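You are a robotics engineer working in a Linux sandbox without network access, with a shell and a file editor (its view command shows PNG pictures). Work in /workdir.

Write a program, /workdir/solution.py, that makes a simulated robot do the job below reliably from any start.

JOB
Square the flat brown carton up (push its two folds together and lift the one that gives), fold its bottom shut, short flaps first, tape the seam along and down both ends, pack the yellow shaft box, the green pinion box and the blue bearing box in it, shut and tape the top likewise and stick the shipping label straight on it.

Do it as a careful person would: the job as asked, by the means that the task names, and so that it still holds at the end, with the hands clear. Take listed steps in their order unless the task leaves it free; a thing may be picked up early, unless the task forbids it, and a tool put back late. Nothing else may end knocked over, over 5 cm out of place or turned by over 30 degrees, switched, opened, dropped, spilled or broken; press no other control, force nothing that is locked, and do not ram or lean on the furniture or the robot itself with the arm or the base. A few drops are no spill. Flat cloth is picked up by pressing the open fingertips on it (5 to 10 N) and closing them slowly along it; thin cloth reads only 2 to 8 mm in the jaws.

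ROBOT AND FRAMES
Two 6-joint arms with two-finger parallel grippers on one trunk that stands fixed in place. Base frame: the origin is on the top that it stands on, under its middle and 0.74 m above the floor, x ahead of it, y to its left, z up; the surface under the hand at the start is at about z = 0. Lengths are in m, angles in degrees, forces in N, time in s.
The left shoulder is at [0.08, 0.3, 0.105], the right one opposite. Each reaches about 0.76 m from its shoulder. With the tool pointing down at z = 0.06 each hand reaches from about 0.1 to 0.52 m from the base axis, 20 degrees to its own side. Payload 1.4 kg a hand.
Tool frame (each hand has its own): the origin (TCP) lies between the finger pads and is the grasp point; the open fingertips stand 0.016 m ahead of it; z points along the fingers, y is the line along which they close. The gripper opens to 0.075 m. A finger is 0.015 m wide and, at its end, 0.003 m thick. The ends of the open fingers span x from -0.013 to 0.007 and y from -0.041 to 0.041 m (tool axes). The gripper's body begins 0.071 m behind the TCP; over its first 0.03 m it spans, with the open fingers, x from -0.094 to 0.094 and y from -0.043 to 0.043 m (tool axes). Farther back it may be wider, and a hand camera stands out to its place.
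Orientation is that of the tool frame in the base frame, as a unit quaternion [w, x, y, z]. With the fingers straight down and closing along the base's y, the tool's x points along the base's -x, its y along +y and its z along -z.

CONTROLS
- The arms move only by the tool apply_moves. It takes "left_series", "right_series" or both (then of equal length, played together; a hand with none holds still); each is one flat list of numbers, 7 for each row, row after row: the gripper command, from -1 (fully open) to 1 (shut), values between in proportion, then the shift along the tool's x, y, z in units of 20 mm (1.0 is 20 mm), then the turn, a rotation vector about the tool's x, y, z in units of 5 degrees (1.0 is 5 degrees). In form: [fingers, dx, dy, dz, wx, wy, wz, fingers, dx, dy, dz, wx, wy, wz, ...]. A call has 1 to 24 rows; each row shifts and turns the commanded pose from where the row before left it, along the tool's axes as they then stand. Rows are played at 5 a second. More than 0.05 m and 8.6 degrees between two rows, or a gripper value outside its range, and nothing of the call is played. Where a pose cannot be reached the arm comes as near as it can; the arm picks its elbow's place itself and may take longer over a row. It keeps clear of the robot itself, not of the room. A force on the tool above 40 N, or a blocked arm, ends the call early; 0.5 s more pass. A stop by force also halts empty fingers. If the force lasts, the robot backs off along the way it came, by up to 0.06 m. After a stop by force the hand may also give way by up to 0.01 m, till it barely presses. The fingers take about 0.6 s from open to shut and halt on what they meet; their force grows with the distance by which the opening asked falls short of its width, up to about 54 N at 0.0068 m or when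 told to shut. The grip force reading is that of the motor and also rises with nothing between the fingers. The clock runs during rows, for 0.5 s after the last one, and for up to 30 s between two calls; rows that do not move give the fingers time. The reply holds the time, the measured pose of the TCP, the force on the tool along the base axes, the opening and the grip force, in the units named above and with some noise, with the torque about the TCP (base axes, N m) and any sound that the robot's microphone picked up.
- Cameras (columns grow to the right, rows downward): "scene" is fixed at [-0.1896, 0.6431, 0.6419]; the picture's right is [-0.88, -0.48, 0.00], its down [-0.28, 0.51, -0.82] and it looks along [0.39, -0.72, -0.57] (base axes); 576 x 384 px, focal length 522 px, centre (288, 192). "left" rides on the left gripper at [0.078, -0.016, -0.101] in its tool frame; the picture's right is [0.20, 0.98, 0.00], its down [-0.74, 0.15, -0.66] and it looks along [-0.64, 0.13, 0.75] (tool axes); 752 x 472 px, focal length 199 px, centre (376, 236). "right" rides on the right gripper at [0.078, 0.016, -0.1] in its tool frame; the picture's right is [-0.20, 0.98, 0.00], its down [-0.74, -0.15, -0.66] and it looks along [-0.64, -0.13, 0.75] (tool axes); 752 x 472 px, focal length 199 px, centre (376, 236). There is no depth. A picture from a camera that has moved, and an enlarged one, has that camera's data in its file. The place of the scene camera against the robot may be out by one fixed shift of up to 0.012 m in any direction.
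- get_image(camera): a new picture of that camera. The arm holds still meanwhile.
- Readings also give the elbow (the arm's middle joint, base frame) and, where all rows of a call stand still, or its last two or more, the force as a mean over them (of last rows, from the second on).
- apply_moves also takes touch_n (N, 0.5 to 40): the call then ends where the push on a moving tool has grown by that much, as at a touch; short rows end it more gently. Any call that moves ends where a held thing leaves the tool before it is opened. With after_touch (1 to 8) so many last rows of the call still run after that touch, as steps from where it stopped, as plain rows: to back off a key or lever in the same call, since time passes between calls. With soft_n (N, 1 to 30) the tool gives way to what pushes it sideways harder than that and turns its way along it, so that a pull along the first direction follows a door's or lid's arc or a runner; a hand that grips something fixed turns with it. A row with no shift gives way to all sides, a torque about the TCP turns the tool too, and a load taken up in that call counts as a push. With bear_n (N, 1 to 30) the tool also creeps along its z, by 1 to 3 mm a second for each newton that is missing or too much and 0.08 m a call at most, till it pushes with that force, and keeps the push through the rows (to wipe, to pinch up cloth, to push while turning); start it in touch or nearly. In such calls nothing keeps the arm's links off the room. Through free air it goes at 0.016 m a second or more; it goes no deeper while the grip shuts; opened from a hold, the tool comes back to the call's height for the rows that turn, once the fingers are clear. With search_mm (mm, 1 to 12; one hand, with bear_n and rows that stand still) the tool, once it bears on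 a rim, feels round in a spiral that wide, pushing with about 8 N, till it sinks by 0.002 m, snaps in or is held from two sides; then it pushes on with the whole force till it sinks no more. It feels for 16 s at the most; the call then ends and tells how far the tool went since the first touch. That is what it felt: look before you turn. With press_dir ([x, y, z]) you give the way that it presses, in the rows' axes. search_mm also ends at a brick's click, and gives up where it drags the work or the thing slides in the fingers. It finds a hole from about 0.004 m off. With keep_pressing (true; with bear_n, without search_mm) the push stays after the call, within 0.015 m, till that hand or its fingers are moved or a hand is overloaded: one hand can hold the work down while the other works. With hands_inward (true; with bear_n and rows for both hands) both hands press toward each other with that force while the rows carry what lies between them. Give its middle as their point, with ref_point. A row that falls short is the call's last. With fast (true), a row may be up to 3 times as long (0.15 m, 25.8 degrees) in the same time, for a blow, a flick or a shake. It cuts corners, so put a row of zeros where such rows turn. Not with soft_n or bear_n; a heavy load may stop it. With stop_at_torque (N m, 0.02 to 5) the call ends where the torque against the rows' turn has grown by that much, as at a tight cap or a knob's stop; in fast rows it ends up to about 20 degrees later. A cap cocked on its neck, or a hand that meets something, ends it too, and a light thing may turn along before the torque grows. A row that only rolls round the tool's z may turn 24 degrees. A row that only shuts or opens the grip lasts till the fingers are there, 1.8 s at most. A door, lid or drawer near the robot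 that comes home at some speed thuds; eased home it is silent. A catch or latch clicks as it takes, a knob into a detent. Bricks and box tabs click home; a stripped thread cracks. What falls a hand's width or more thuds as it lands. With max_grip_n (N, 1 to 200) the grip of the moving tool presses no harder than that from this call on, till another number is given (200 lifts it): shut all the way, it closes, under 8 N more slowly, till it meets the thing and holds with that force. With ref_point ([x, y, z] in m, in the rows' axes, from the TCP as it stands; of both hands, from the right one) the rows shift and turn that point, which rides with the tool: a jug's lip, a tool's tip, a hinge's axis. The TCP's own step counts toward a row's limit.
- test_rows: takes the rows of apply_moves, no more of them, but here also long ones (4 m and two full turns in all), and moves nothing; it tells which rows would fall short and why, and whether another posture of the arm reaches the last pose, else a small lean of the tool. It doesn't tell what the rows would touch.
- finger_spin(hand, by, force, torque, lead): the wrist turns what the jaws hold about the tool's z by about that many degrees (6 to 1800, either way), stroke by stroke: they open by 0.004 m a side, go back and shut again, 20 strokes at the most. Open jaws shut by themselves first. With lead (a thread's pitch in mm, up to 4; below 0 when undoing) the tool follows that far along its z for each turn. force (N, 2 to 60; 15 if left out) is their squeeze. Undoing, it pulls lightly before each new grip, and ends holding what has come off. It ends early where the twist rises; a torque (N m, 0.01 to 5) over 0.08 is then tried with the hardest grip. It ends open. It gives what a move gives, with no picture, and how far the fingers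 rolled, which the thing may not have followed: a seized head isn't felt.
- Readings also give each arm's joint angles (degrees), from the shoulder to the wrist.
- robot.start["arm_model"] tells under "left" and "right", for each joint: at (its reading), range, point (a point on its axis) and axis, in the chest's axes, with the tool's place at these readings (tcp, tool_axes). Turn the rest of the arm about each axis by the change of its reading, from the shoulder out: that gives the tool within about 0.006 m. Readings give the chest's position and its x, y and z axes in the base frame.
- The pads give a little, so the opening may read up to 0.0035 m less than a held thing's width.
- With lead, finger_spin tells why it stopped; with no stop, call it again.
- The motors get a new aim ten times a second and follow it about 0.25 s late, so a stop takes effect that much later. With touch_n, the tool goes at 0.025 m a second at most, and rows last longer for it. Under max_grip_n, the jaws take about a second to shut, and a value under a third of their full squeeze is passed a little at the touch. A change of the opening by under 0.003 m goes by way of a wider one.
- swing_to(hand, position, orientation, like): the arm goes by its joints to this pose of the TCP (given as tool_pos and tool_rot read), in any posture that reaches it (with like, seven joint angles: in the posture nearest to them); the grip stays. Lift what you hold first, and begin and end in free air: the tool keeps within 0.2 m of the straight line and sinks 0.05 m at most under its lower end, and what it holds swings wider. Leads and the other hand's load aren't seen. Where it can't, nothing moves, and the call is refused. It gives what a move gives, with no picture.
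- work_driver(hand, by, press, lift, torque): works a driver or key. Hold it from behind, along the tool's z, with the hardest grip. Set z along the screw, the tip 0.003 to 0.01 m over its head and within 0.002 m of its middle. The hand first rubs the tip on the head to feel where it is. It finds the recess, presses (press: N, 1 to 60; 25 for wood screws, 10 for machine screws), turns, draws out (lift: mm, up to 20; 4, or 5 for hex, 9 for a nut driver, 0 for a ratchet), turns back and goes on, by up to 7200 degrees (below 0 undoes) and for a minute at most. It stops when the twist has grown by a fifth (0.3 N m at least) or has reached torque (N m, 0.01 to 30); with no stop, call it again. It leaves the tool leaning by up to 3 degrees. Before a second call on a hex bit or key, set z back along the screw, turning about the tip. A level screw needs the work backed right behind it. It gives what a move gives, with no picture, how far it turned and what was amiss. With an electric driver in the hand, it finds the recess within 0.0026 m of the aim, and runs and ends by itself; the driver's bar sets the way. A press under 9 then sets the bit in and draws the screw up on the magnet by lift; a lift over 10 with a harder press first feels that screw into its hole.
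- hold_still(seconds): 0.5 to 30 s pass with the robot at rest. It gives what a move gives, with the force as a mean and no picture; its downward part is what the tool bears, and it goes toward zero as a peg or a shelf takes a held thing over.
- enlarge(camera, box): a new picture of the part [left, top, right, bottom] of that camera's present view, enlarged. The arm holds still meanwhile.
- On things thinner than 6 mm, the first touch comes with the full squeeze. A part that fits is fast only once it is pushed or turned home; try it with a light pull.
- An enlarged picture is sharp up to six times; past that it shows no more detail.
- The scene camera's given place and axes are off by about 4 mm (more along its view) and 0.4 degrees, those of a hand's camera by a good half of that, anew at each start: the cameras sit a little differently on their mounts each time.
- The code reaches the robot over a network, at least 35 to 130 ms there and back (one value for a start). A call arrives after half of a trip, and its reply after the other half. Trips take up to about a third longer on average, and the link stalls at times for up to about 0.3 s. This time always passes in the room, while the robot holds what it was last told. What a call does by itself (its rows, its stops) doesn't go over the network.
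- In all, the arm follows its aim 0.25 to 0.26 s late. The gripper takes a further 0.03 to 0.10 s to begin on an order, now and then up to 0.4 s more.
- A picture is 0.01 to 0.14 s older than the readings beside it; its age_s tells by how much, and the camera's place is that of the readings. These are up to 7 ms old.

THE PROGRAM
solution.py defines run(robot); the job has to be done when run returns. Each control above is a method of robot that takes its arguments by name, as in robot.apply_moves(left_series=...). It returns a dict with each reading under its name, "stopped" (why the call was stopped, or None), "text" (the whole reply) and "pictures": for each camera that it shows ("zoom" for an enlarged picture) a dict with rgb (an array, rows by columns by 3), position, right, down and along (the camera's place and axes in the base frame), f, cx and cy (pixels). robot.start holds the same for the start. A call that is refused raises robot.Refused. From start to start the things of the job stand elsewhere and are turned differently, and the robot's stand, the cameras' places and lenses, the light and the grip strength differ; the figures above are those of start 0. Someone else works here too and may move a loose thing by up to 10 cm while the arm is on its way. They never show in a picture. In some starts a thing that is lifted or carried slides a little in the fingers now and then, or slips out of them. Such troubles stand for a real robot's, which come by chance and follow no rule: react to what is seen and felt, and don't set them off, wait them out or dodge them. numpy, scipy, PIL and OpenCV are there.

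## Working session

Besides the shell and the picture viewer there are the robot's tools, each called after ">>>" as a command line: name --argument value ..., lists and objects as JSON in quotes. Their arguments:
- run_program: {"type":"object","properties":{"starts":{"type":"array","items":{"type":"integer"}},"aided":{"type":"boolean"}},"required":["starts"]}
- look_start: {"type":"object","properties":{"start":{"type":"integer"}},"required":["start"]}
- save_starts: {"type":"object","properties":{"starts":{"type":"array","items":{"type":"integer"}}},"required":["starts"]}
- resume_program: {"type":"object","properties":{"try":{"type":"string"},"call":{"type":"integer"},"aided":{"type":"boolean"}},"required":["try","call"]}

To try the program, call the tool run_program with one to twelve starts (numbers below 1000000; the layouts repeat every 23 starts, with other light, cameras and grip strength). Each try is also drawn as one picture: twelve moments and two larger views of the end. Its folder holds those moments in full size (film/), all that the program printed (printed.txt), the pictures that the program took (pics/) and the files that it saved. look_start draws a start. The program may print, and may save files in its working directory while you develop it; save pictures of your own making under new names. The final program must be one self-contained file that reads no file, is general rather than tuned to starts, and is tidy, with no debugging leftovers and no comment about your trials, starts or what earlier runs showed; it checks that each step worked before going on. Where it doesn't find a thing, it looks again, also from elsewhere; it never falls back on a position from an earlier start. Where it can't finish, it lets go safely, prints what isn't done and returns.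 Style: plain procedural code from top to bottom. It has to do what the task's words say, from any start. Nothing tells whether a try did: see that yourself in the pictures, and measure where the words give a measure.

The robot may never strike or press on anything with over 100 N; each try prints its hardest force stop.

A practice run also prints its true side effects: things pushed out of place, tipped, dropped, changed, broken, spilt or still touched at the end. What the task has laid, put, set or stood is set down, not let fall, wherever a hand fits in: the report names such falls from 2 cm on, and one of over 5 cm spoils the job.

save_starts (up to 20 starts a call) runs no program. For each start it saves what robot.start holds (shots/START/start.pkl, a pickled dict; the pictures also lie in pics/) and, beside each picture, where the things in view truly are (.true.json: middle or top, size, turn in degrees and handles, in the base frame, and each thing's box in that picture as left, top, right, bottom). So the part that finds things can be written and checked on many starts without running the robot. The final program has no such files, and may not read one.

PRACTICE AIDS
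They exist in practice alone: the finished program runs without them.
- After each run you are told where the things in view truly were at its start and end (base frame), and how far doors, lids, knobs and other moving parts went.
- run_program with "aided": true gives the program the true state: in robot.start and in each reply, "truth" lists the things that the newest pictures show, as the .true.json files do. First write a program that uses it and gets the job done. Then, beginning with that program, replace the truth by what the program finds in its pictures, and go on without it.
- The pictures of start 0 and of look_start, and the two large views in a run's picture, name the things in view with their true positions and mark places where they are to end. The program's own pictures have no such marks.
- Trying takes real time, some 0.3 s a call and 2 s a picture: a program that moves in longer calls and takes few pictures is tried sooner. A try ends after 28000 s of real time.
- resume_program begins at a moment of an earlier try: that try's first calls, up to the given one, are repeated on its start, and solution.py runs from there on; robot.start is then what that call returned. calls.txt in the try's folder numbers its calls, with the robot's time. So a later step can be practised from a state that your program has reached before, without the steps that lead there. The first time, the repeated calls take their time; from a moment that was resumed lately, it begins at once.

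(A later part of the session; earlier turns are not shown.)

```bash
cd /workdir && cat src/label.py src/main.py src/room.py
```

```text
# ---------------------------------------------------------------- the label

PINCH = np.array([-0.04, -0.003, 0.0])


def labeller():
    return nearer_hand(PLACE[LABEL][:3, 3])


def label_frame():
    """Where the label is to lie: on the long flap that is farther from the feeder."""
    return seam_frame() @ pose(-(0.04 * SIDE[labeller()] + 0.005) * Y)


def laying_way():
    """Poses of the label's pinched end: down on to the flap with the free end first, then back off it."""
    places = ((-0.029, 0.08), (-0.029, 0.055), (-0.034, 0.043), (-0.041, 0.028), (-0.045, 0.01), (-0.055, 0.015), (-0.085, 0.024))
    return label_frame() @ pose([(x, 0, z) for x, z in places], rot(Y, 27))


def take_label():
    """Pinch the end that stands out from the feeder. Returns the tool's pose against that end."""
    hand = labeller()
    GRIP[hand] = 0.03
    search(LABEL, hand, PLACE[LABEL][:3, 3])
    askew, slope, side = grid(np.arange(-55, 56, 5), np.arange(15, 46, 6), (1, -1))
    holds = placing(np.zeros(3), frame(heading(askew), np.outer(side, Z)))
    pinches = PLACE[LABEL] @ pose(PINCH, rot(Y, slope)) @ holds
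    extra = awkwardness(hand, laying_way()[::2] @ holds[:, None], 0.01, [carton_at()] * 4) + (askew / 90) ** 2 + (slope / 50) ** 4
    before, T = best_option(hand, np.stack([pinches @ pose(-0.035 * Z), pinches], 1), 0.03, extra=extra, but=[LABEL])
    held = holds[np.argmin(np.abs(pinches - T).sum((1, 2)))]
    k = np.argmin(np.abs(pinches - T).sum((1, 2))); print("   pinch", askew[k], slope[k], side[k], extra[k].round(2))  # DBG
    travel(hand, before)
    go(hand, T, 0.04)
    jaws(hand, 0.0, max_grip_n=200)
    out = -PLACE[LABEL][:3, 0]
    go(hand, [raised(hand, shifted(T, d * out), height) for d, height in ((0.02, 0.02), (0.03, 0.04), (0.04, 0.08))], 0.03)
    carrying(hand, carried(inv(held), np.vstack([string_of((0, y, 0), (0.08, y, -0.015), 0.012, 4) for y in (-0.028, 0.028)])))
    lab("lifted")  # DBG
    return held


def press_label(x, y):
    """Press the free hand's fingertips on a place of the label. Returns the way back."""
    hand = OTHER[labeller()]
    toward, tilt = grid(np.arange(70, 111, 10), np.arange(10, 41, 5))
    options = label_frame() @ touching(np.array([x, y, 0]), pointing(-SIDE[hand] * toward, tilt, 0), -Z, 0.03)
    high, low = best_option(hand, np.stack([shifted(options, 0.03 * Z), options], 1), 0.03, [carton_at()] * 2, [body_now(OTHER[hand])] * 2)
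    GRIP[hand] = 0.03
    travel(hand, high)
    go(hand, [low, pressing(hand, low, (at(low, TIP), -8 * Z))], 0.05)
    pause(1)
    lab("pressed")  # DBG
    return [low, high]


def check_label():
    """Make sure that the whole label lies on the top, square with the carton."""
    hand, S = OTHER[labeller()], seam_frame()
    picture = look(hand, at(S, (0, 0.06 * SIDE[hand], 0.2)), label_frame()[:3, 3])
    x, y = np.meshgrid(np.arange(-0.11, 0.11, 0.001), SIDE[hand] * np.arange(-0.07, 0.085, 0.001))
    top = sampled(picture, at(S, np.stack([x, y, 0 * x], -1)))
    paper = cv2.morphologyEx(np.uint8(top["colours"] & BROWN == 0) & top["seen"], cv2.MORPH_OPEN, np.ones((15, 15)))
    angle = cv2.minAreaRect(cv2.findNonZero(paper))[2] if paper.any() else 0
    print("   label seen", round(wrap(angle, 90), 1), paper.sum())  # DBG
    share = paper.sum() * 0.001 ** 2 / np.prod(LABEL_SIZE[:2])
    if share < 0.2:
        STATE["labels"] = []
        raise Trouble("the label is not on the carton")
    if share < 0.7 or abs(wrap(angle, 90)) > 8:
        raise Trouble("the label does not lie flat and straight")


def lay_label():
    """Lay its free end on a flap, lower the rest, and press it on with the other hand before letting go."""
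    hand = labeller()
    try:
        if not len(LOAD[hand]):
            if hand != TAPER:
                bring(level_pose(70))
            STATE["label hold"] = take_label()
        way = laying_way() @ STATE["label hold"]
        travel(hand, way[0])
        carton_stayed()
        lab("above")  # DBG
        go(hand, way[1:5], 0.03)
    except Slipped:
        carrying(hand)
        raise
    carrying(hand)
    STATE["labels"] = [inv(CARTON["K"]) @ label_frame()]
    back = press_label(0.018, 0)
    jaws(hand, 0.01)
    go(hand, way[5:], 0.03)
    travel(hand, rest_pose(hand))
    go(OTHER[hand], back, 0.05)


def stick_label():
    if not STATE["labels"]:
        lay_label()
    for aside in (-0.02, 0.02):
        go(OTHER[labeller()], press_label(-0.018, aside), 0.05)
    see_carton()
    lab("end")  # DBG
    check_label()


# ---------------------------------------------------------------- the job

def stand_bottom_up():
    if abs(CARTON["K"][2, 1]) > 0.9:
        square_up()
    turn_over(lying_pose(), lying_pose() @ pose(-0.03 * X, rot(X, -90)))


def stand_upright():
    """End over end, in two goes; askew in between if the hands have to pass the leaflet."""
    taped = STATE.setdefault("taped", taping_pose())
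    R = STATE.setdefault("bottom up", level_pose(0)[:3, :3])
    on_end = pose(WORK + 0.042 * X, rot(Z, -14 * (LEAFLET in PLACE)) @ rot(Y, 90) @ R)
    turn_over(taped, on_end, pose(WORK, rot(Z, SEAM_HEADING) @ rot(Y, 180) @ R))


def let_go():
    """Take the hands off the work and put down what they hold."""
    draw_back()
    if "gun rest" in STATE:
        with_gun(STATE["gun hand"])
    if len(LOAD[STATE["packer"]]):
        set_box_down(*STATE["picked"])
    for hand in SIDE:
        travel(hand, rest_pose(hand))


STEPS = [("find the things", survey),
         ("make room", make_room),
         ("square the carton up", square_up),
         ("stand it bottom up", stand_bottom_up),
         ("fold the bottom shut", fold_shut),
         ("tape the bottom", tape_seam),
         ("stand it upright", stand_upright),
         ("pack the boxes", pack),
         ("fold the top shut", fold_shut),
         ("tape the top", tape_seam),
         ("stick the label on", stick_label),
         ("put things back", put_things_back)]


def attempt(what, step):
    """Do a step; when it goes wrong, let go, look again and begin it anew. Tells whether it got done."""
    troubles = Trouble, STATE["robot"].Refused
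    for tried in range(4):
        try:
            if tried and step is not survey:
                see_carton()
            step()
            return True
        except troubles as trouble:
            print(f"Could not {what}: {trouble}.")
            import traceback; print("      at", *[f"{f.name}:{f.lineno}" for f in traceback.extract_tb(trouble.__traceback__)][1:])  # DBG
            mark("trouble")  # DBG
            if tried >= STATE.get("patience", 9): return False  # DBG
        try:
            let_go()
        except troubles as trouble:
            print(f"Could not let go: {trouble}.")
    return False


def run(robot):
    connect(robot)
    STATE.update(packer=HOLDER, packed=set(), labels=[])
    for k, (what, step) in enumerate(STEPS):
        if not attempt(what, step):
            print("Not done:", ", ".join(what for what, _ in STEPS[k:]))
            return
        mark(what)  # DBG
    print("Done.")


# ---------------------------------------------------------------- making room, and putting things back

def move_leaflet(goal):
    """Slide it by the two ends of its foot plate."""
    holds, board = {}, leaflet_blocks(pose())[:1]
    for hand, side in SIDE.items():
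        spots = grid((0, 0.02, 0.04, 0.06), side * (LEAFLET_FOOT[1] / 2 - 0.022), 0.002)
        poses = fingertips_on(spots, -side * np.arange(20, 71, 10), (20, 30, 40, 50), side * np.arange(30, 121, 15))
        holds[hand] = np.array([T for T in poses if off_blocks(carried(T, finger_balls(0)), board) > 0.0065])
    for _ in range(4):
        before = PLACE[LEAFLET]
        if gap(before, goal)[0] < 0.02 and gap(before, goal)[1] < 6:
            return
        slide_flat(before, goal, holds, leaflet_blocks)
        put_leaflet(goal)
        see_leaflet(overview() + [take("scene")], [blend(before, goal, s) for s in np.linspace(0, 1, 5)])
    raise Trouble("the leaflet does not slide")


def gun_lying(x, y, yaw):
    """The gun's pose on the table, given by the place where it is held."""
    return flat_pose(x, y, yaw, GUN_LEVEL) @ pose(-GUN_HOLD[:3, 3] * (1, 1, 0))


def pass_gun(giver, goal):
    """Get the gun to a place on the other hand's side, by way of a spot that both hands reach."""
    if SIDE[giver] * (PLACE[GUN] @ GUN_HOLD)[1, 3] > 0.1:
        spots = np.array([gun_lying(*place) for place in zip(*grid(np.arange(0.22, 0.39, 0.02), np.arange(-0.08, 0.09, 0.02), range(120, 241, 10)))])
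        cost = np.exp(-off_blocks(np.array([carried(G, GUN_BALLS) for G in spots]), things(GUN)) / 0.02)
        for hand in SIDE:
            ways = np.array([[T, *gun_lifted(hand, T)] for T in spots @ GUN_HOLD])
            lifted = arm_balls(hand, inverse(hand, ways[:, -1])[0], carried(inv(GUN_HOLD), GUN_BALLS))
            room = np.minimum(off_blocks(lifted, things(GUN)), off_itself(hand, lifted))
            cost += awkwardness(hand, ways, 0.06, but=[GUN]) + np.exp(-room / 0.02)
        print("   hand over", (spots[cost.argmin()] @ GUN_HOLD)[:2, 3], round(bearing(spots[cost.argmin()][:3, 0])), cost.min().round(2))  # DBG
        STATE["gun rest"] = spots[cost.argmin()]
        with_gun(giver)
        travel(giver, rest_pose(giver))
    if gap(PLACE[GUN], goal)[0] > 0.05:
        STATE["gun rest"] = goal
        with_gun(OTHER[giver])


def make_room():
    """Clear the work place, and lay the gun where the hand that tapes can take it."""
    for name in BOXES:
        if np.min(SIDE[STATE["packer"]] * outline(PLACE[name], BOXES[name])[:, 1]) < 0.27:
            set_aside(name)
    if LEAFLET in PLACE:
        move_leaflet(STATE["edge"] @ pose((-0.135, min(STATE["homes"][LEAFLET][1, 3], -0.15), 0)))
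    if nearer_hand(STATE["homes"][GUN][:3, 3]) != TAPER:
        pass_gun(HOLDER, gun_lying(0.48, 0.34, -90))


def put_things_back():
    """Undo what was done to make room; the carton has to give way for that."""
    gun_passed = nearer_hand(STATE["gun home"][:3, 3]) != TAPER
    if gun_passed or LEAFLET in PLACE:
        bring(shifted(level_pose(75), (-0.03, 0.2, 0)), 0.025)
    if gun_passed:
        pass_gun(TAPER, STATE["gun home"])
    if LEAFLET in PLACE:
        see_leaflet(overview() + [take("scene")], [PLACE[LEAFLET]])
        move_leaflet(STATE["homes"][LEAFLET])
    let_go()
```

```bash
cd /workdir && cat lg.sh sum.sh; ./lg.sh 084_start232 "call.*stick the label" | cut -c1-260 | head -80
```

```text
#!/bin/bash
# lg.sh RUN_startN [from] [to] : short log
f=$(ls -d /workdir/runs/$1* | head -1); [ -d /workdir/runs/$1 ] && f=/workdir/runs/$1
sed -n "/${2:-.}/,/${3:-NOTHING}/p" $f/log.txt | sed -E 's/ ([lr])\[[^]]*\] e\[/ \1[/g; s/ F\[[^]]*\]//g; s/s\/[0-9]+\]/]/; s/ [bt]\[(-?[0-4]\??,?){4}\]//g; s/0\.([0-9])/.\1/g; s/^ +/ /' | grep -v "^ option\|^ track" | cut -c1-${W:-130}
#!/bin/bash
# sum.sh RUN : troubles of each start
for d in /workdir/runs/$1*; do echo "## $(basename $d)"; W=${W:-110} ./lg.sh $(basename $d) | grep "stayed \.\(0[2-9]\|[1-9]\)\|Could\|hub [0-9][0-9][0-9]\|label seen\|stop:\|clipped\| at [a-z_<]*.*:[0-9]\| tape [#.]\|Error\|File\|Done\|Not done\|TEXT" | sed -E 's/#{12,}/#+/g; s/stopped in row [0-9]+ //; s/; the commanded.*//' | uniq -c | sed 's/^ *1 //; s/^ *//' | tr '\n' ';' | cut -c1-${C:-1100}; echo; done
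```

```bash
cd /workdir && W=220 ./lg.sh 084_start232 "call.*tape the top" | head -70; cat runs/084_start232/printed.txt | tail; ls runs/084_start232 runs/084_start232/pics | tail -30
```

```text
== call 528: tape the top
 pair 2752 1386 cost .78 .77 room .171
[854] squeeze: l[30 5 -1] 6d r[-20 -12 -15] 6d | K[.236 .01 .052] yaw25 up+z~0 c90 b[90?,90,90?,90?] t[90,90,90,90]
[857] half: l[28 10 -5] 7d r[-24 -24 -21] 8d | K[.243 .006 .052] yaw47 up+z~0 c90 b[90?,90,90?,90?] t[90,90,90,90]
[859] carried: l[19 10 -6] 6d r[-24 -29 -10] 9d | K[.246 -.002 .052] yaw69 up+z~0 c90 b[90?,90,90?,90?] t[90,90,90,90]
 carton .97 c92 err [4 3 1] [0 0 1] c2.1
 carton .96 c92 err [4 3 1] [0 0 1] c2.1
[868] brought: | K[.246 -.002 .052] yaw69 up+z~0 c90 b[90?,90?,90?,90?] t[90,90,90,90]
 saw shipping label right [ .42  -.466] .60 err [  60 -199] -142.0
 saw shipping label right [ .365 -.338] .47 err [  5 -71] -27.8
Could not stick the label on: the right hand has no room.
 at stick_label:2309 lay_label:2289 take_label:2238 best_option:719
== call 545: trouble
 carton .96 c92 err [3 3 1] [0 0 0] c2.1
 carton .96 c92 err [3 3 1] [0 0 0] c2.1
 saw shipping label right [ .389 -.451] .50 err [  29 -184] -143.1
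 saw shipping label right [ .37  -.468] .90 err [  10 -201] -163.2
Could not stick the label on: the right hand has no room.
 at stick_label:2309 lay_label:2289 take_label:2238 best_option:719
== call 558: trouble
 carton .96 c92 err [3 3 1] [0 0 1] c2.1
 carton .96 c92 err [3 3 1] [0 0 1] c2.1
 saw shipping label right [ .401 -.455] .55 err [  41 -188] -141.5
 saw shipping label right [ .431 -.333] .51 err [ 71 -66] 69.9
Could not stick the label on: the right hand has no room.
 at stick_label:2309 lay_label:2289 take_label:2238 best_option:719
== call 571: trouble
Not done: stick the label on, put things back
== call 571: end
572_left.json
572_left.png
573_right.json
573_right.png
574_scene.json
574_scene.png
577_right.json
577_right.png
578_zoom.json
578_zoom.png
585_left.json
585_left.png
586_right.json
586_right.png
587_scene.json
587_scene.png
590_right.json
590_right.png
591_zoom.json
591_zoom.png
598_left.json
598_left.png
599_right.json
599_right.png
600_scene.json
600_scene.png
603_right.json
603_right.png
604_zoom.json
604_zoom.png
```

```bash
cd /workdir && cat src/motion.py
```

```text
# ---------------------------------------------------------------- moving

STATE = {}
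AIM, TOLD, GRIP = {}, {}, {}        # for each hand: the pose wanted, the pose told to the motors, the opening
LOAD, WEIGHT = {}, {}               # for each hand: balls that fill what it holds, and its weight
HOME, EYE = {}, {}                  # for each hand: its pose as read at the start, and its camera's pose on it
WORLD = {}                          # for each thing: the blocks to keep clear of
STIFFNESS = np.array([80.0, 80.0, 80.0, 10.0, 10.0, 10.0])     # of the joints, N m per radian


class Slipped(Trouble):
    """A held thing left the fingers."""


class NoRoom(Trouble):
    """No posture of the arm will do."""


def note(reply):
    STATE.update(reply=reply, still=False, heard=STATE.get("heard", "") + reply.get("heard", ""))
    return reply


def pause(seconds):
    note(STATE["robot"].hold_still(seconds=seconds))
    STATE["still"] = True


def reading(hand, reply):
    w, x, y, z = reply[hand + "_tool_rot"]
    return pose(reply[hand + "_tool_pos"], Rotation.from_quat([x, y, z, w]).as_matrix())


def tool(hand):
    return as_true(hand, reading(hand, STATE["reply"]))


def opening(hand):
    return STATE["reply"][hand + "_width"]


def lag(hand, point=TIP):
    """How far a point of the tool is from where it was told to be."""
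    return at(tool(hand), point) - at(AIM[hand], point)


def carrying(hand, balls=np.zeros((0, 4)), weight=0.0):
    LOAD[hand], WEIGHT[hand] = balls, weight


def connect(robot):
    STATE["robot"] = robot
    note(robot.start)
    for hand in SIDE:
        carrying(hand)
        set_aim(hand, tool(hand))
        GRIP[hand], HOME[hand] = 0.075, reading(hand, robot.start)
        if hand not in robot.start["pictures"]: continue  # DBG
        EYE[hand] = inv(HOME[hand]) @ given_pose(robot.start["pictures"][hand])


def placing(point, R, local=TIP):
    """The tool pose with axes R that brings a point of the tool to a place."""
    return pose(point - R @ np.asarray(local, float), R)


def reachable(hand, T):
    """The pose itself, or the one that the joints' limits allow in its stead."""
    q, margin = inverse(hand, T)
    if margin >= 0.5:
        return T
    print("clipped", hand, T[:3, 3].round(3), q.round(0), round(margin, 1))  # DBG
    if margin < -15:
        raise Trouble(f"the {hand} arm does not reach")
    low, high = joint_limits(hand)
    low[2] = 24
    return forward(hand, np.clip(q, low + 0.6, high - 0.6))[0]


def pressing(hand, T, *loads):
    """The command that makes the soft arm stand at T while it exerts forces, each given with its point."""
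    q = inverse(hand, T)[0]
    _, (shoulder, elbow, wrist, centre) = forward(hand, q)
    across = heading(q[0] + 90)
    axes = np.array([Z, across, across, across, unit(np.cross(centre - wrist, across)), -T[:3, 2]])
    points = np.array([arm_base(hand), shoulder, elbow, wrist, centre, centre])
    torque = sum(np.cross(axes, point - points) @ push for point, push in loads)
    low, high = joint_limits(hand)
    return forward(hand, np.clip(q + np.degrees(torque / STIFFNESS), low + 1, high - 1))[0]


def with_load(hand, T, sign=1):
    """The command that makes up for the weight of what the hand holds (or, with -1, the outcome of a command)."""
    return pressing(hand, T, (at(T, LOAD[hand][:, :3].mean(0)), sign * WEIGHT[hand] * Z)) if WEIGHT[hand] else T


def command(hand, T):
    return as_read(hand, with_load(hand, T))


def set_aim(hand, T):
    AIM[hand], TOLD[hand] = T, command(hand, T)


def swing(hand, T):
    """Tell the hand a pose close by outright; rows only tell it steps from its last pose. Tells whether that worked."""
    told = command(hand, T)
    x, y, z, w = Rotation.from_matrix(told[:3, :3]).as_quat().tolist()
    try:
        reply = STATE["robot"].swing_to(hand=hand, position=told[:3, 3].tolist(), orientation=[w, x, y, z],
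                                        like=list(STATE["reply"][hand + "_joint angles"]))
    except STATE["robot"].Refused as e:  # DBG
        print("   stop: refused", str(e)[:200]); return False  # DBG
    except STATE["robot"].Refused:
        return False
    note(reply)
    set_aim(hand, tool(hand) if reply["stopped"] else T)
    print("   swing", hand, reply["stopped"], np.round(gap(tool(hand), T), 3))  # DBG
    return not reply["stopped"]


def aim_after_stop(hand, path, why):
    """Where the hand is now told to be, after a call was ended early."""
    number, here = re.search(r"row (\d+)", why), tool(hand)
    k = min(int(number.group(1)) if number else len(path), len(path) - 1)
    along = [blend(path[i - 1], path[i], s) for i in range(max(1, k - 2), k + 1) for s in np.linspace(0, 1, 21)]
    if "out of reach" in why:
        short = re.search(hand + r" hand out of reach.*?short by ([\d.]+) m", why)
        if not short:
            return path[k]
        reached = min(along[-21:], key=lambda T: abs(gap(T, path[k])[0] - float(short.group(1))))
        return here if gap(reached, here)[0] < 0.015 + float(short.group(1)) else reached
    nearest = min(along, key=lambda T: np.hypot(*(np.array(gap(T, here)) * (1, 0.001))))
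    if "row's line" in why:
        return nearest
    # Told to stay where it was, a loaded hand has sunk since then, unless it rests on something.
    sunk = [blend(here, with_load(hand, here), s) for s in np.linspace(0, 1, 11)]
    return with_load(hand, min(sunk, key=lambda T: min(gap(T, U)[0] for U in along[::4])), -1)


def get_over(why, paths):
    """Take note of a call that was ended early, and tell whether it is safe to go on all the same.

    An arm that only sags under the gun may count as blocked as its call ends; both hands are then sent to their aims again."""
    aims = dict(AIM)
    for hand in SIDE:
        if hand in paths or "now the measured one" in why:
            set_aim(hand, aim_after_stop(hand, paths.get(hand, [AIM[hand]] * 2), why))
    if "left the tool" in why:
        raise Slipped("it slipped out of the fingers")
    for hand in SIDE:
        # A hand that was pressing has sprung back since it was told to stay, so it is told anew.
        if "blocked" in why and not WEIGHT[hand] and gap(tool(hand), aims[hand])[0] > 0.03:
            swing(hand, tool(hand))
    for hand, path in paths.items():
        if WEIGHT[hand] and f"row {len(path) - 1} ({hand} hand): the arm was blocked;" in why:
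            go(OTHER[hand], aims[OTHER[hand]], 0.08)
            return swing(hand, aims[hand])
    return False


def row(hand, before, after):
    step = inv(before) @ after
    return [float(v) for v in (1 - GRIP[hand] / 0.0375, *(step[:3, 3] / 0.02), *(np.degrees(rotvec(step[:3, :3])) / 5))]


def play(tracks, **options):
    """Play equally long lists of poses, one pose a row. Returns why it stopped early, or None."""
    if any(WEIGHT[hand] for hand in tracks):
        options["fast"] = True      # These rows put up with more sag under the gun than plain ones.
    count = len(next(iter(tracks.values())))
    size = int(np.ceil(count / np.ceil(count / 24)))
    for first in range(0, count, size):
        series, paths = {}, {}
        for hand, poses in tracks.items():
            paths[hand] = [AIM[hand]] + [reachable(hand, T) for T in poses[first:first + size]]
            rows = []
            for T in paths[hand][1:]:
                T = command(hand, T)
                stride = np.max(np.array(gap(TOLD[hand], T)) / (0.049, 8.5)) / (3 if options.get("fast") else 1)
                T = blend(TOLD[hand], T, 1 / stride) if stride > 1 else T
                rows += row(hand, TOLD[hand], T)
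                TOLD[hand] = T
            series[hand + "_series"], AIM[hand] = rows, paths[hand][-1]
        reply = note(STATE["robot"].apply_moves(**series, **options))
        why = reply["stopped"] or "\n".join(re.findall(r"\w+ hand out of reach.*", reply["text"]))
        if why and "as was asked" not in why: print("   stop:", why)  # DBG
        if why and not get_over(why, paths):
            return why
    return None


def move(goals, speed=0.15, turn=35.0, **options):
    """Take one or both hands along straight lines through their poses, in step with each other."""
    goals = {hand: np.reshape(poses, (-1, 4, 4)) for hand, poses in goals.items()}
    tracks = {hand: [AIM[hand]] for hand in goals}
    for k in range(len(next(iter(goals.values())))):
        gaps = np.array([gap(tracks[hand][-1], goals[hand][k]) for hand in goals])
        rows = max(1, int(np.ceil(5 * np.max(gaps / (speed, turn)) - 0.01)))
        for hand in goals:
            begin = tracks[hand][-1]
            tracks[hand] += [blend(begin, goals[hand][k], (i + 1) / rows) for i in range(rows)]
    return play({hand: poses[1:] for hand, poses in tracks.items()}, **options)


def go(hand, goals, speed=0.15, turn=35.0, **options):
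    return move({hand: goals}, speed, turn, **options)


def nudge(hand, shift, speed=0.15, **options):
    return go(hand, shifted(AIM[hand], shift), speed, **options)


def feel(hand, T, way, before=0.012, beyond=0.018):
    """Bring the hand along a way on to what it should just touch at T; returns the shift at which it did."""
    go(hand, shifted(T, -before * way))
    depths = [-1.0]
    for _ in range(6):
        stopped = go(hand, shifted(T, beyond * way), 0.025, touch_n=5)
        depths.append((at(tool(hand), TIP) - at(T, TIP)) @ way)
        if not stopped or depths[-1] - depths[-2] < 0.002:
            break
    print("   touch", np.round(depths[1:], 4), bool(stopped))  # DBG
    return depths[-1] * way


def jaws(hand, width, **options):
    GRIP[hand] = width
    play({hand: [AIM[hand]]}, **options)
    return opening(hand)


# ---------------------------------------------------------------- finding a way through free air

JOINT_WEIGHT = np.array([1.0, 1.0, 1.0, 0.8, 0.8, 0.6])


def gripper_balls(hand):
    return np.vstack([finger_balls(max(GRIP[hand], opening(hand))), palm_balls(hand), LOAD[hand]])


def body_now(hand):
    return arm_balls(hand, inverse(hand, tool(hand))[0], gripper_balls(hand))


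def things(*but):
    return [b for name, blocks in WORLD.items() if name not in but for b in blocks]


def off_itself(hand, balls):
    """The gripper's distance from its own upper arm and foot, and the whole arm's from the mast."""
    return np.minimum.reduce([off_balls(balls[..., :-18, :], balls[..., -7:, :]), off_balls(balls[..., :-14, :], foot_balls(hand)),
                              off_blocks(balls[..., :-14, :], [foot_plate(hand)]) + 0.008, off_balls(balls, MAST)]) - 0.01


def joint_line(a, b, step):
    return np.linspace(a, b, 2 + int(np.linalg.norm((b - a) * JOINT_WEIGHT) / step))


def plan(hand, target, berth, wanted=0.025):
    """Joint angles that lead to a target and keep clear of everything, as far as the two ends themselves do."""
    gripper, blocks, other = gripper_balls(hand), things(), body_now(OTHER[hand]) + (0, 0, 0, berth)
    ends = np.array([inverse(hand, AIM[hand])[0], target])

    def room(q):
        balls = arm_balls(hand, q, gripper)
        return np.stack([off_blocks(balls[:, :-3], blocks), off_table(balls), off_balls(balls, other), off_itself(hand, balls)], -1)

    def free(q):
        away = np.linalg.norm((q[:, None] - ends) * JOINT_WEIGHT, axis=-1)
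        needed = np.minimum(wanted, np.min(at_ends - 0.004 + 0.0007 * away[..., None], 1))
        back, margin = inverse(hand, forward(hand, q)[0])
        return np.all(room(q) >= needed, -1) & (np.abs(back - q).max(-1) < 1) & (margin > np.minimum(1, away.min(1) - 3))

    at_ends = room(ends)
    random, (low, high) = np.random.default_rng(0), joint_limits(hand)
    for count, spread in ((0, 0), (100, 15), (200, 30), (400, 55)):
        samples = ends[0] + random.random((count, 1)) * (ends[1] - ends[0]) + random.normal(0, spread, (count, 6))
        lifted = [inverse(hand, shifted(T, d))[0] for T in forward(hand, ends)[0] for d in (0.05 * Z, 0.12 * Z, -0.05 * T[:3, 2])]
        samples = np.clip(np.vstack([samples, lifted]), low + 3, high - 3)
        nodes = np.vstack([ends, samples[free(samples)]])
        cost = np.linalg.norm((nodes[:, None] - nodes) * JOINT_WEIGHT, axis=-1) + 8
        tried = set()
        for _ in range(30 + 2 * count):
            before = dijkstra(cost, indices=1, return_predecessors=True)[1]
            if before[0] < 0:
                break
            path = [0]
            while path[-1] != 1:
                path.append(before[path[-1]])
            for a, b in zip(path, path[1:]):
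                if (a, b) not in tried and not free(joint_line(nodes[a], nodes[b], 3.0)).all():
                    cost[a, b] = cost[b, a] = 0
                    break
                tried.add((a, b))
            else:
                return nodes[path]
    if wanted > 0.01:
        return plan(hand, target, berth / 2, 0.008)
    raise Trouble(f"the {hand} arm finds no free way")


def allowed(hand, poses):
    """Whether the robot would take the hand through some poses; it keeps a wide berth round the arm's foot."""
    there = forward(hand, np.linspace(*inverse(hand, [AIM[hand], poses[0]])[0], 10))[0]
    told = [TOLD[hand]] + [as_read(hand, T) for T in (*there[1:], *poses[1:])]
    rows = [v for A, B in zip(told, told[1:]) for v in row(hand, A, B)]
    return not re.search(r"row (9|\d\d)", STATE["robot"].test_rows(**{hand + "_series": rows})["text"])


def settle(hand):
    """In free air a light hand is where it was told to be; if it seems not to be, the reckoning has strayed."""
    distance, angle = gap(tool(hand), AIM[hand])
    if distance < 0.011 and angle < 2.4:
        return False
    print(f"   settle {hand} {distance:.3f} {angle:.1f}")  # DBG
    if not swing(hand, tool(hand)):
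        set_aim(hand, tool(hand))
    return True


def travel(hand, goal):
    """Move a hand through free air to a pose or to joint angles; gently if it holds something."""
    target = inverse(hand, reachable(hand, goal))[0] if np.shape(goal) == (4, 4) else np.asarray(goal, float)
    loaded = len(LOAD[hand]) > 0
    stride = (0.026, 5.5) if WEIGHT[hand] else (0.04, 7.6) if loaded else (0.06, 13.0)
    strayed = False
    for berth in (0.0, 0.02, 0.05):
        strayed = settle(hand) or strayed
        corners = plan(hand, target, berth)
        poses = []
        for a, b in zip(corners, corners[1:]):
            fine = forward(hand, np.linspace(a, b, 11))[0]
            steps = np.array([gap(A, B) for A, B in zip(fine, fine[1:])]) / stride
            rows = int(np.ceil(max(10 * steps.max(), np.abs(b - a).max() / 14, 0.1)))
            poses += list(forward(hand, np.linspace(a, b, rows + 1)[1:])[0])
        if not play({hand: poses}, fast=not loaded):
            if strayed and settle(hand):
                go(hand, poses[-1])
            return
        strayed = True
    raise Trouble(f"the {hand} arm met something on its way")


def raised(hand, T, height):
    """A pose so much higher, with the fingers leaning outward as far as the reach asks for."""
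    across = heading(bearing(T[:3, 3] - arm_base(hand)) - 90)
    lean, yaw = grid(np.arange(0, 61, 2), np.arange(-40, 41, 5))
    options = pose(T[:3, 3] + height * Z, rot(across, lean) @ rot(Z, yaw) @ T[:3, :3])
    return options[np.argmax(np.minimum(inverse(hand, options)[1], 7) - (lean + 3 * np.abs(yaw)) / 100)]


def mirrored(hand, q):
    """A posture of the left arm, or its like for the right one."""
    return np.multiply(q, (SIDE[hand], 1, 1, 1, SIDE[hand], SIDE[hand]))


def rest_pose(hand):
    """High beside the work place, with the camera looking at it."""
    return mirrored(hand, (20, -25, 75, 80, -50, -100))


def draw_back():
    """Stop pressing, and take the empty hands off whatever they may touch."""
    move({hand: tool(hand) for hand in SIDE}, 0.08)
    for hand in SIDE:
        if not len(LOAD[hand]) and off_blocks(body_now(hand)[:-14], things() + [block(pose(), (3, 3, 0))]) < 0.02:
            go(hand, raised(hand, AIM[hand] @ pose(-0.025 * Z), 0.02), 0.08)


# ---------------------------------------------------------------- choosing how to hold the hand

def touching(point, R, push, width):
    """The tool poses with axes R at which the fingers, coming along push, just touch at a point."""
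    balls = finger_balls(width)[:8]
    way = np.einsum("...ji,...j->...i", R, np.broadcast_to(push, R.shape[:-1]))
    ahead = np.max(way @ balls[:, :3].T + balls[:, 3], -1) - way @ TIP
    return placing(point - ahead[..., None] * push, R)


def awkwardness(hand, options, width, blocks=None, others=None, but=("carton",)):
    """For each option (a row of poses) how near it comes to joint limits and to things.

    For each pose there may be blocks that only the fingers are to touch, and the other arm's balls."""
    gripper = np.vstack([finger_balls(width), palm_balls(hand)])
    may_touch = np.maximum(0, 0.028 - 0.25 * (TIP[2] - gripper[:, 2]))
    q, margin = inverse(hand, options)
    margin = np.minimum.reduce([margin, 82 - np.abs(q[..., 4]), 170 - q[..., 2]])
    margin = np.where(np.abs(np.diff(q, axis=1)).max((1, 2), initial=0) > 75, -90, margin.min(1))
    cost = 100 - margin
    best = np.argsort(-margin)[:600]
    best = best[margin[best] > 0]
    room = np.ones(len(best))
    for k in range(options.shape[1] if len(best) else 0):
        balls = arm_balls(hand, q[best, k], gripper)
        itself = off_itself(hand, balls)
        room = np.minimum.reduce([room, np.where(itself < 0.002, -1, itself), off_blocks(balls[:, :-3], things(*but)) - 0.002])
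        balls[:, :len(gripper), 3] -= may_touch
        room = np.minimum.reduce([room, off_blocks(balls[:, :-3], blocks[k] if blocks else []), off_table(balls)])
        if others is not None:
            room = np.minimum(room, off_balls(balls, others[k]))
    cost[best] = np.exp(-margin[best] / 9) + np.exp(-np.maximum(room, -0.03) / 0.009)
    STATE["why"] = margin, dict(zip(best, room))  # DBG
    return cost


def best_option(hand, options, width, blocks=None, others=None, extra=0.0, but=("carton",)):
    cost = awkwardness(hand, options, width, blocks, others, but) + extra
    k = np.argmin(cost)
    print(f"   option {hand} {k} cost {cost[k]:.2f} margin {STATE['why'][0][k]:.0f} room {STATE['why'][1].get(k, 0):.3f}")  # DBG
    if cost[k] > 6:
        raise NoRoom(f"the {hand} hand has no room")
    return options[k]


def best_track(hand, options, width, extra):
    """For each waypoint which of its optional poses to take, so that the joints move little in between."""
    cost = extra + np.array([awkwardness(hand, poses[:, None], width) for poses in options])
    q = inverse(hand, options)[0]
    total, before = cost[0], []
    for k in range(1, len(options)):
        steps = total[:, None] + np.sum(((q[k - 1, :, None, 3:] - q[k, None, :, 3:]) / 70) ** 2, -1)
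        before.append(np.argmin(steps, 0))
        total = np.min(steps, 0) + cost[k]
    picks = [np.argmin(total)]
    for links in reversed(before):
        picks.insert(0, links[picks[0]])
    print(f"   track {hand}", np.array(picks), cost[range(len(picks)), picks].round(1))  # DBG
    if cost[range(len(picks)), picks].max() > 6:
        raise NoRoom(f"the {hand} hand has no room")
    return picks


def best_pair(options, width, blocks, extra, but=("carton",)):
    """One option for each hand, so that the two also keep clear of each other."""
    costs, picks, bodies = {}, {}, {}
    for hand in SIDE:
        cost = awkwardness(hand, options[hand], width, blocks, but=but) + extra[hand]
        order = np.argsort(cost)[:400]
        picks[hand] = np.concatenate([order[:12], order[12:60:4], order[60::16]])
        costs[hand] = cost[picks[hand]]
        gripper = np.vstack([finger_balls(width)[::2], palm_balls(hand)])
        bodies[hand] = arm_balls(hand, inverse(hand, options[hand][picks[hand]])[0], gripper)[..., :-10, :]
    room = np.array([off_balls(body, bodies["right"]).min(-1) for body in bodies["left"]])
    total = costs["left"][:, None] + costs["right"] + np.exp(-np.maximum(room - 0.008, -0.03) / 0.009)
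    i, j = np.unravel_index(np.argmin(total), total.shape)
    print(f"   pair {picks['left'][i]} {picks['right'][j]} cost {costs['left'][i]:.2f} {costs['right'][j]:.2f} room {room[i, j]:.3f}")  # DBG
    if total[i, j] > 8:
        raise NoRoom("the hands have no room")
    return {"left": options["left"][picks["left"][i]], "right": options["right"][picks["right"][j]]}
```

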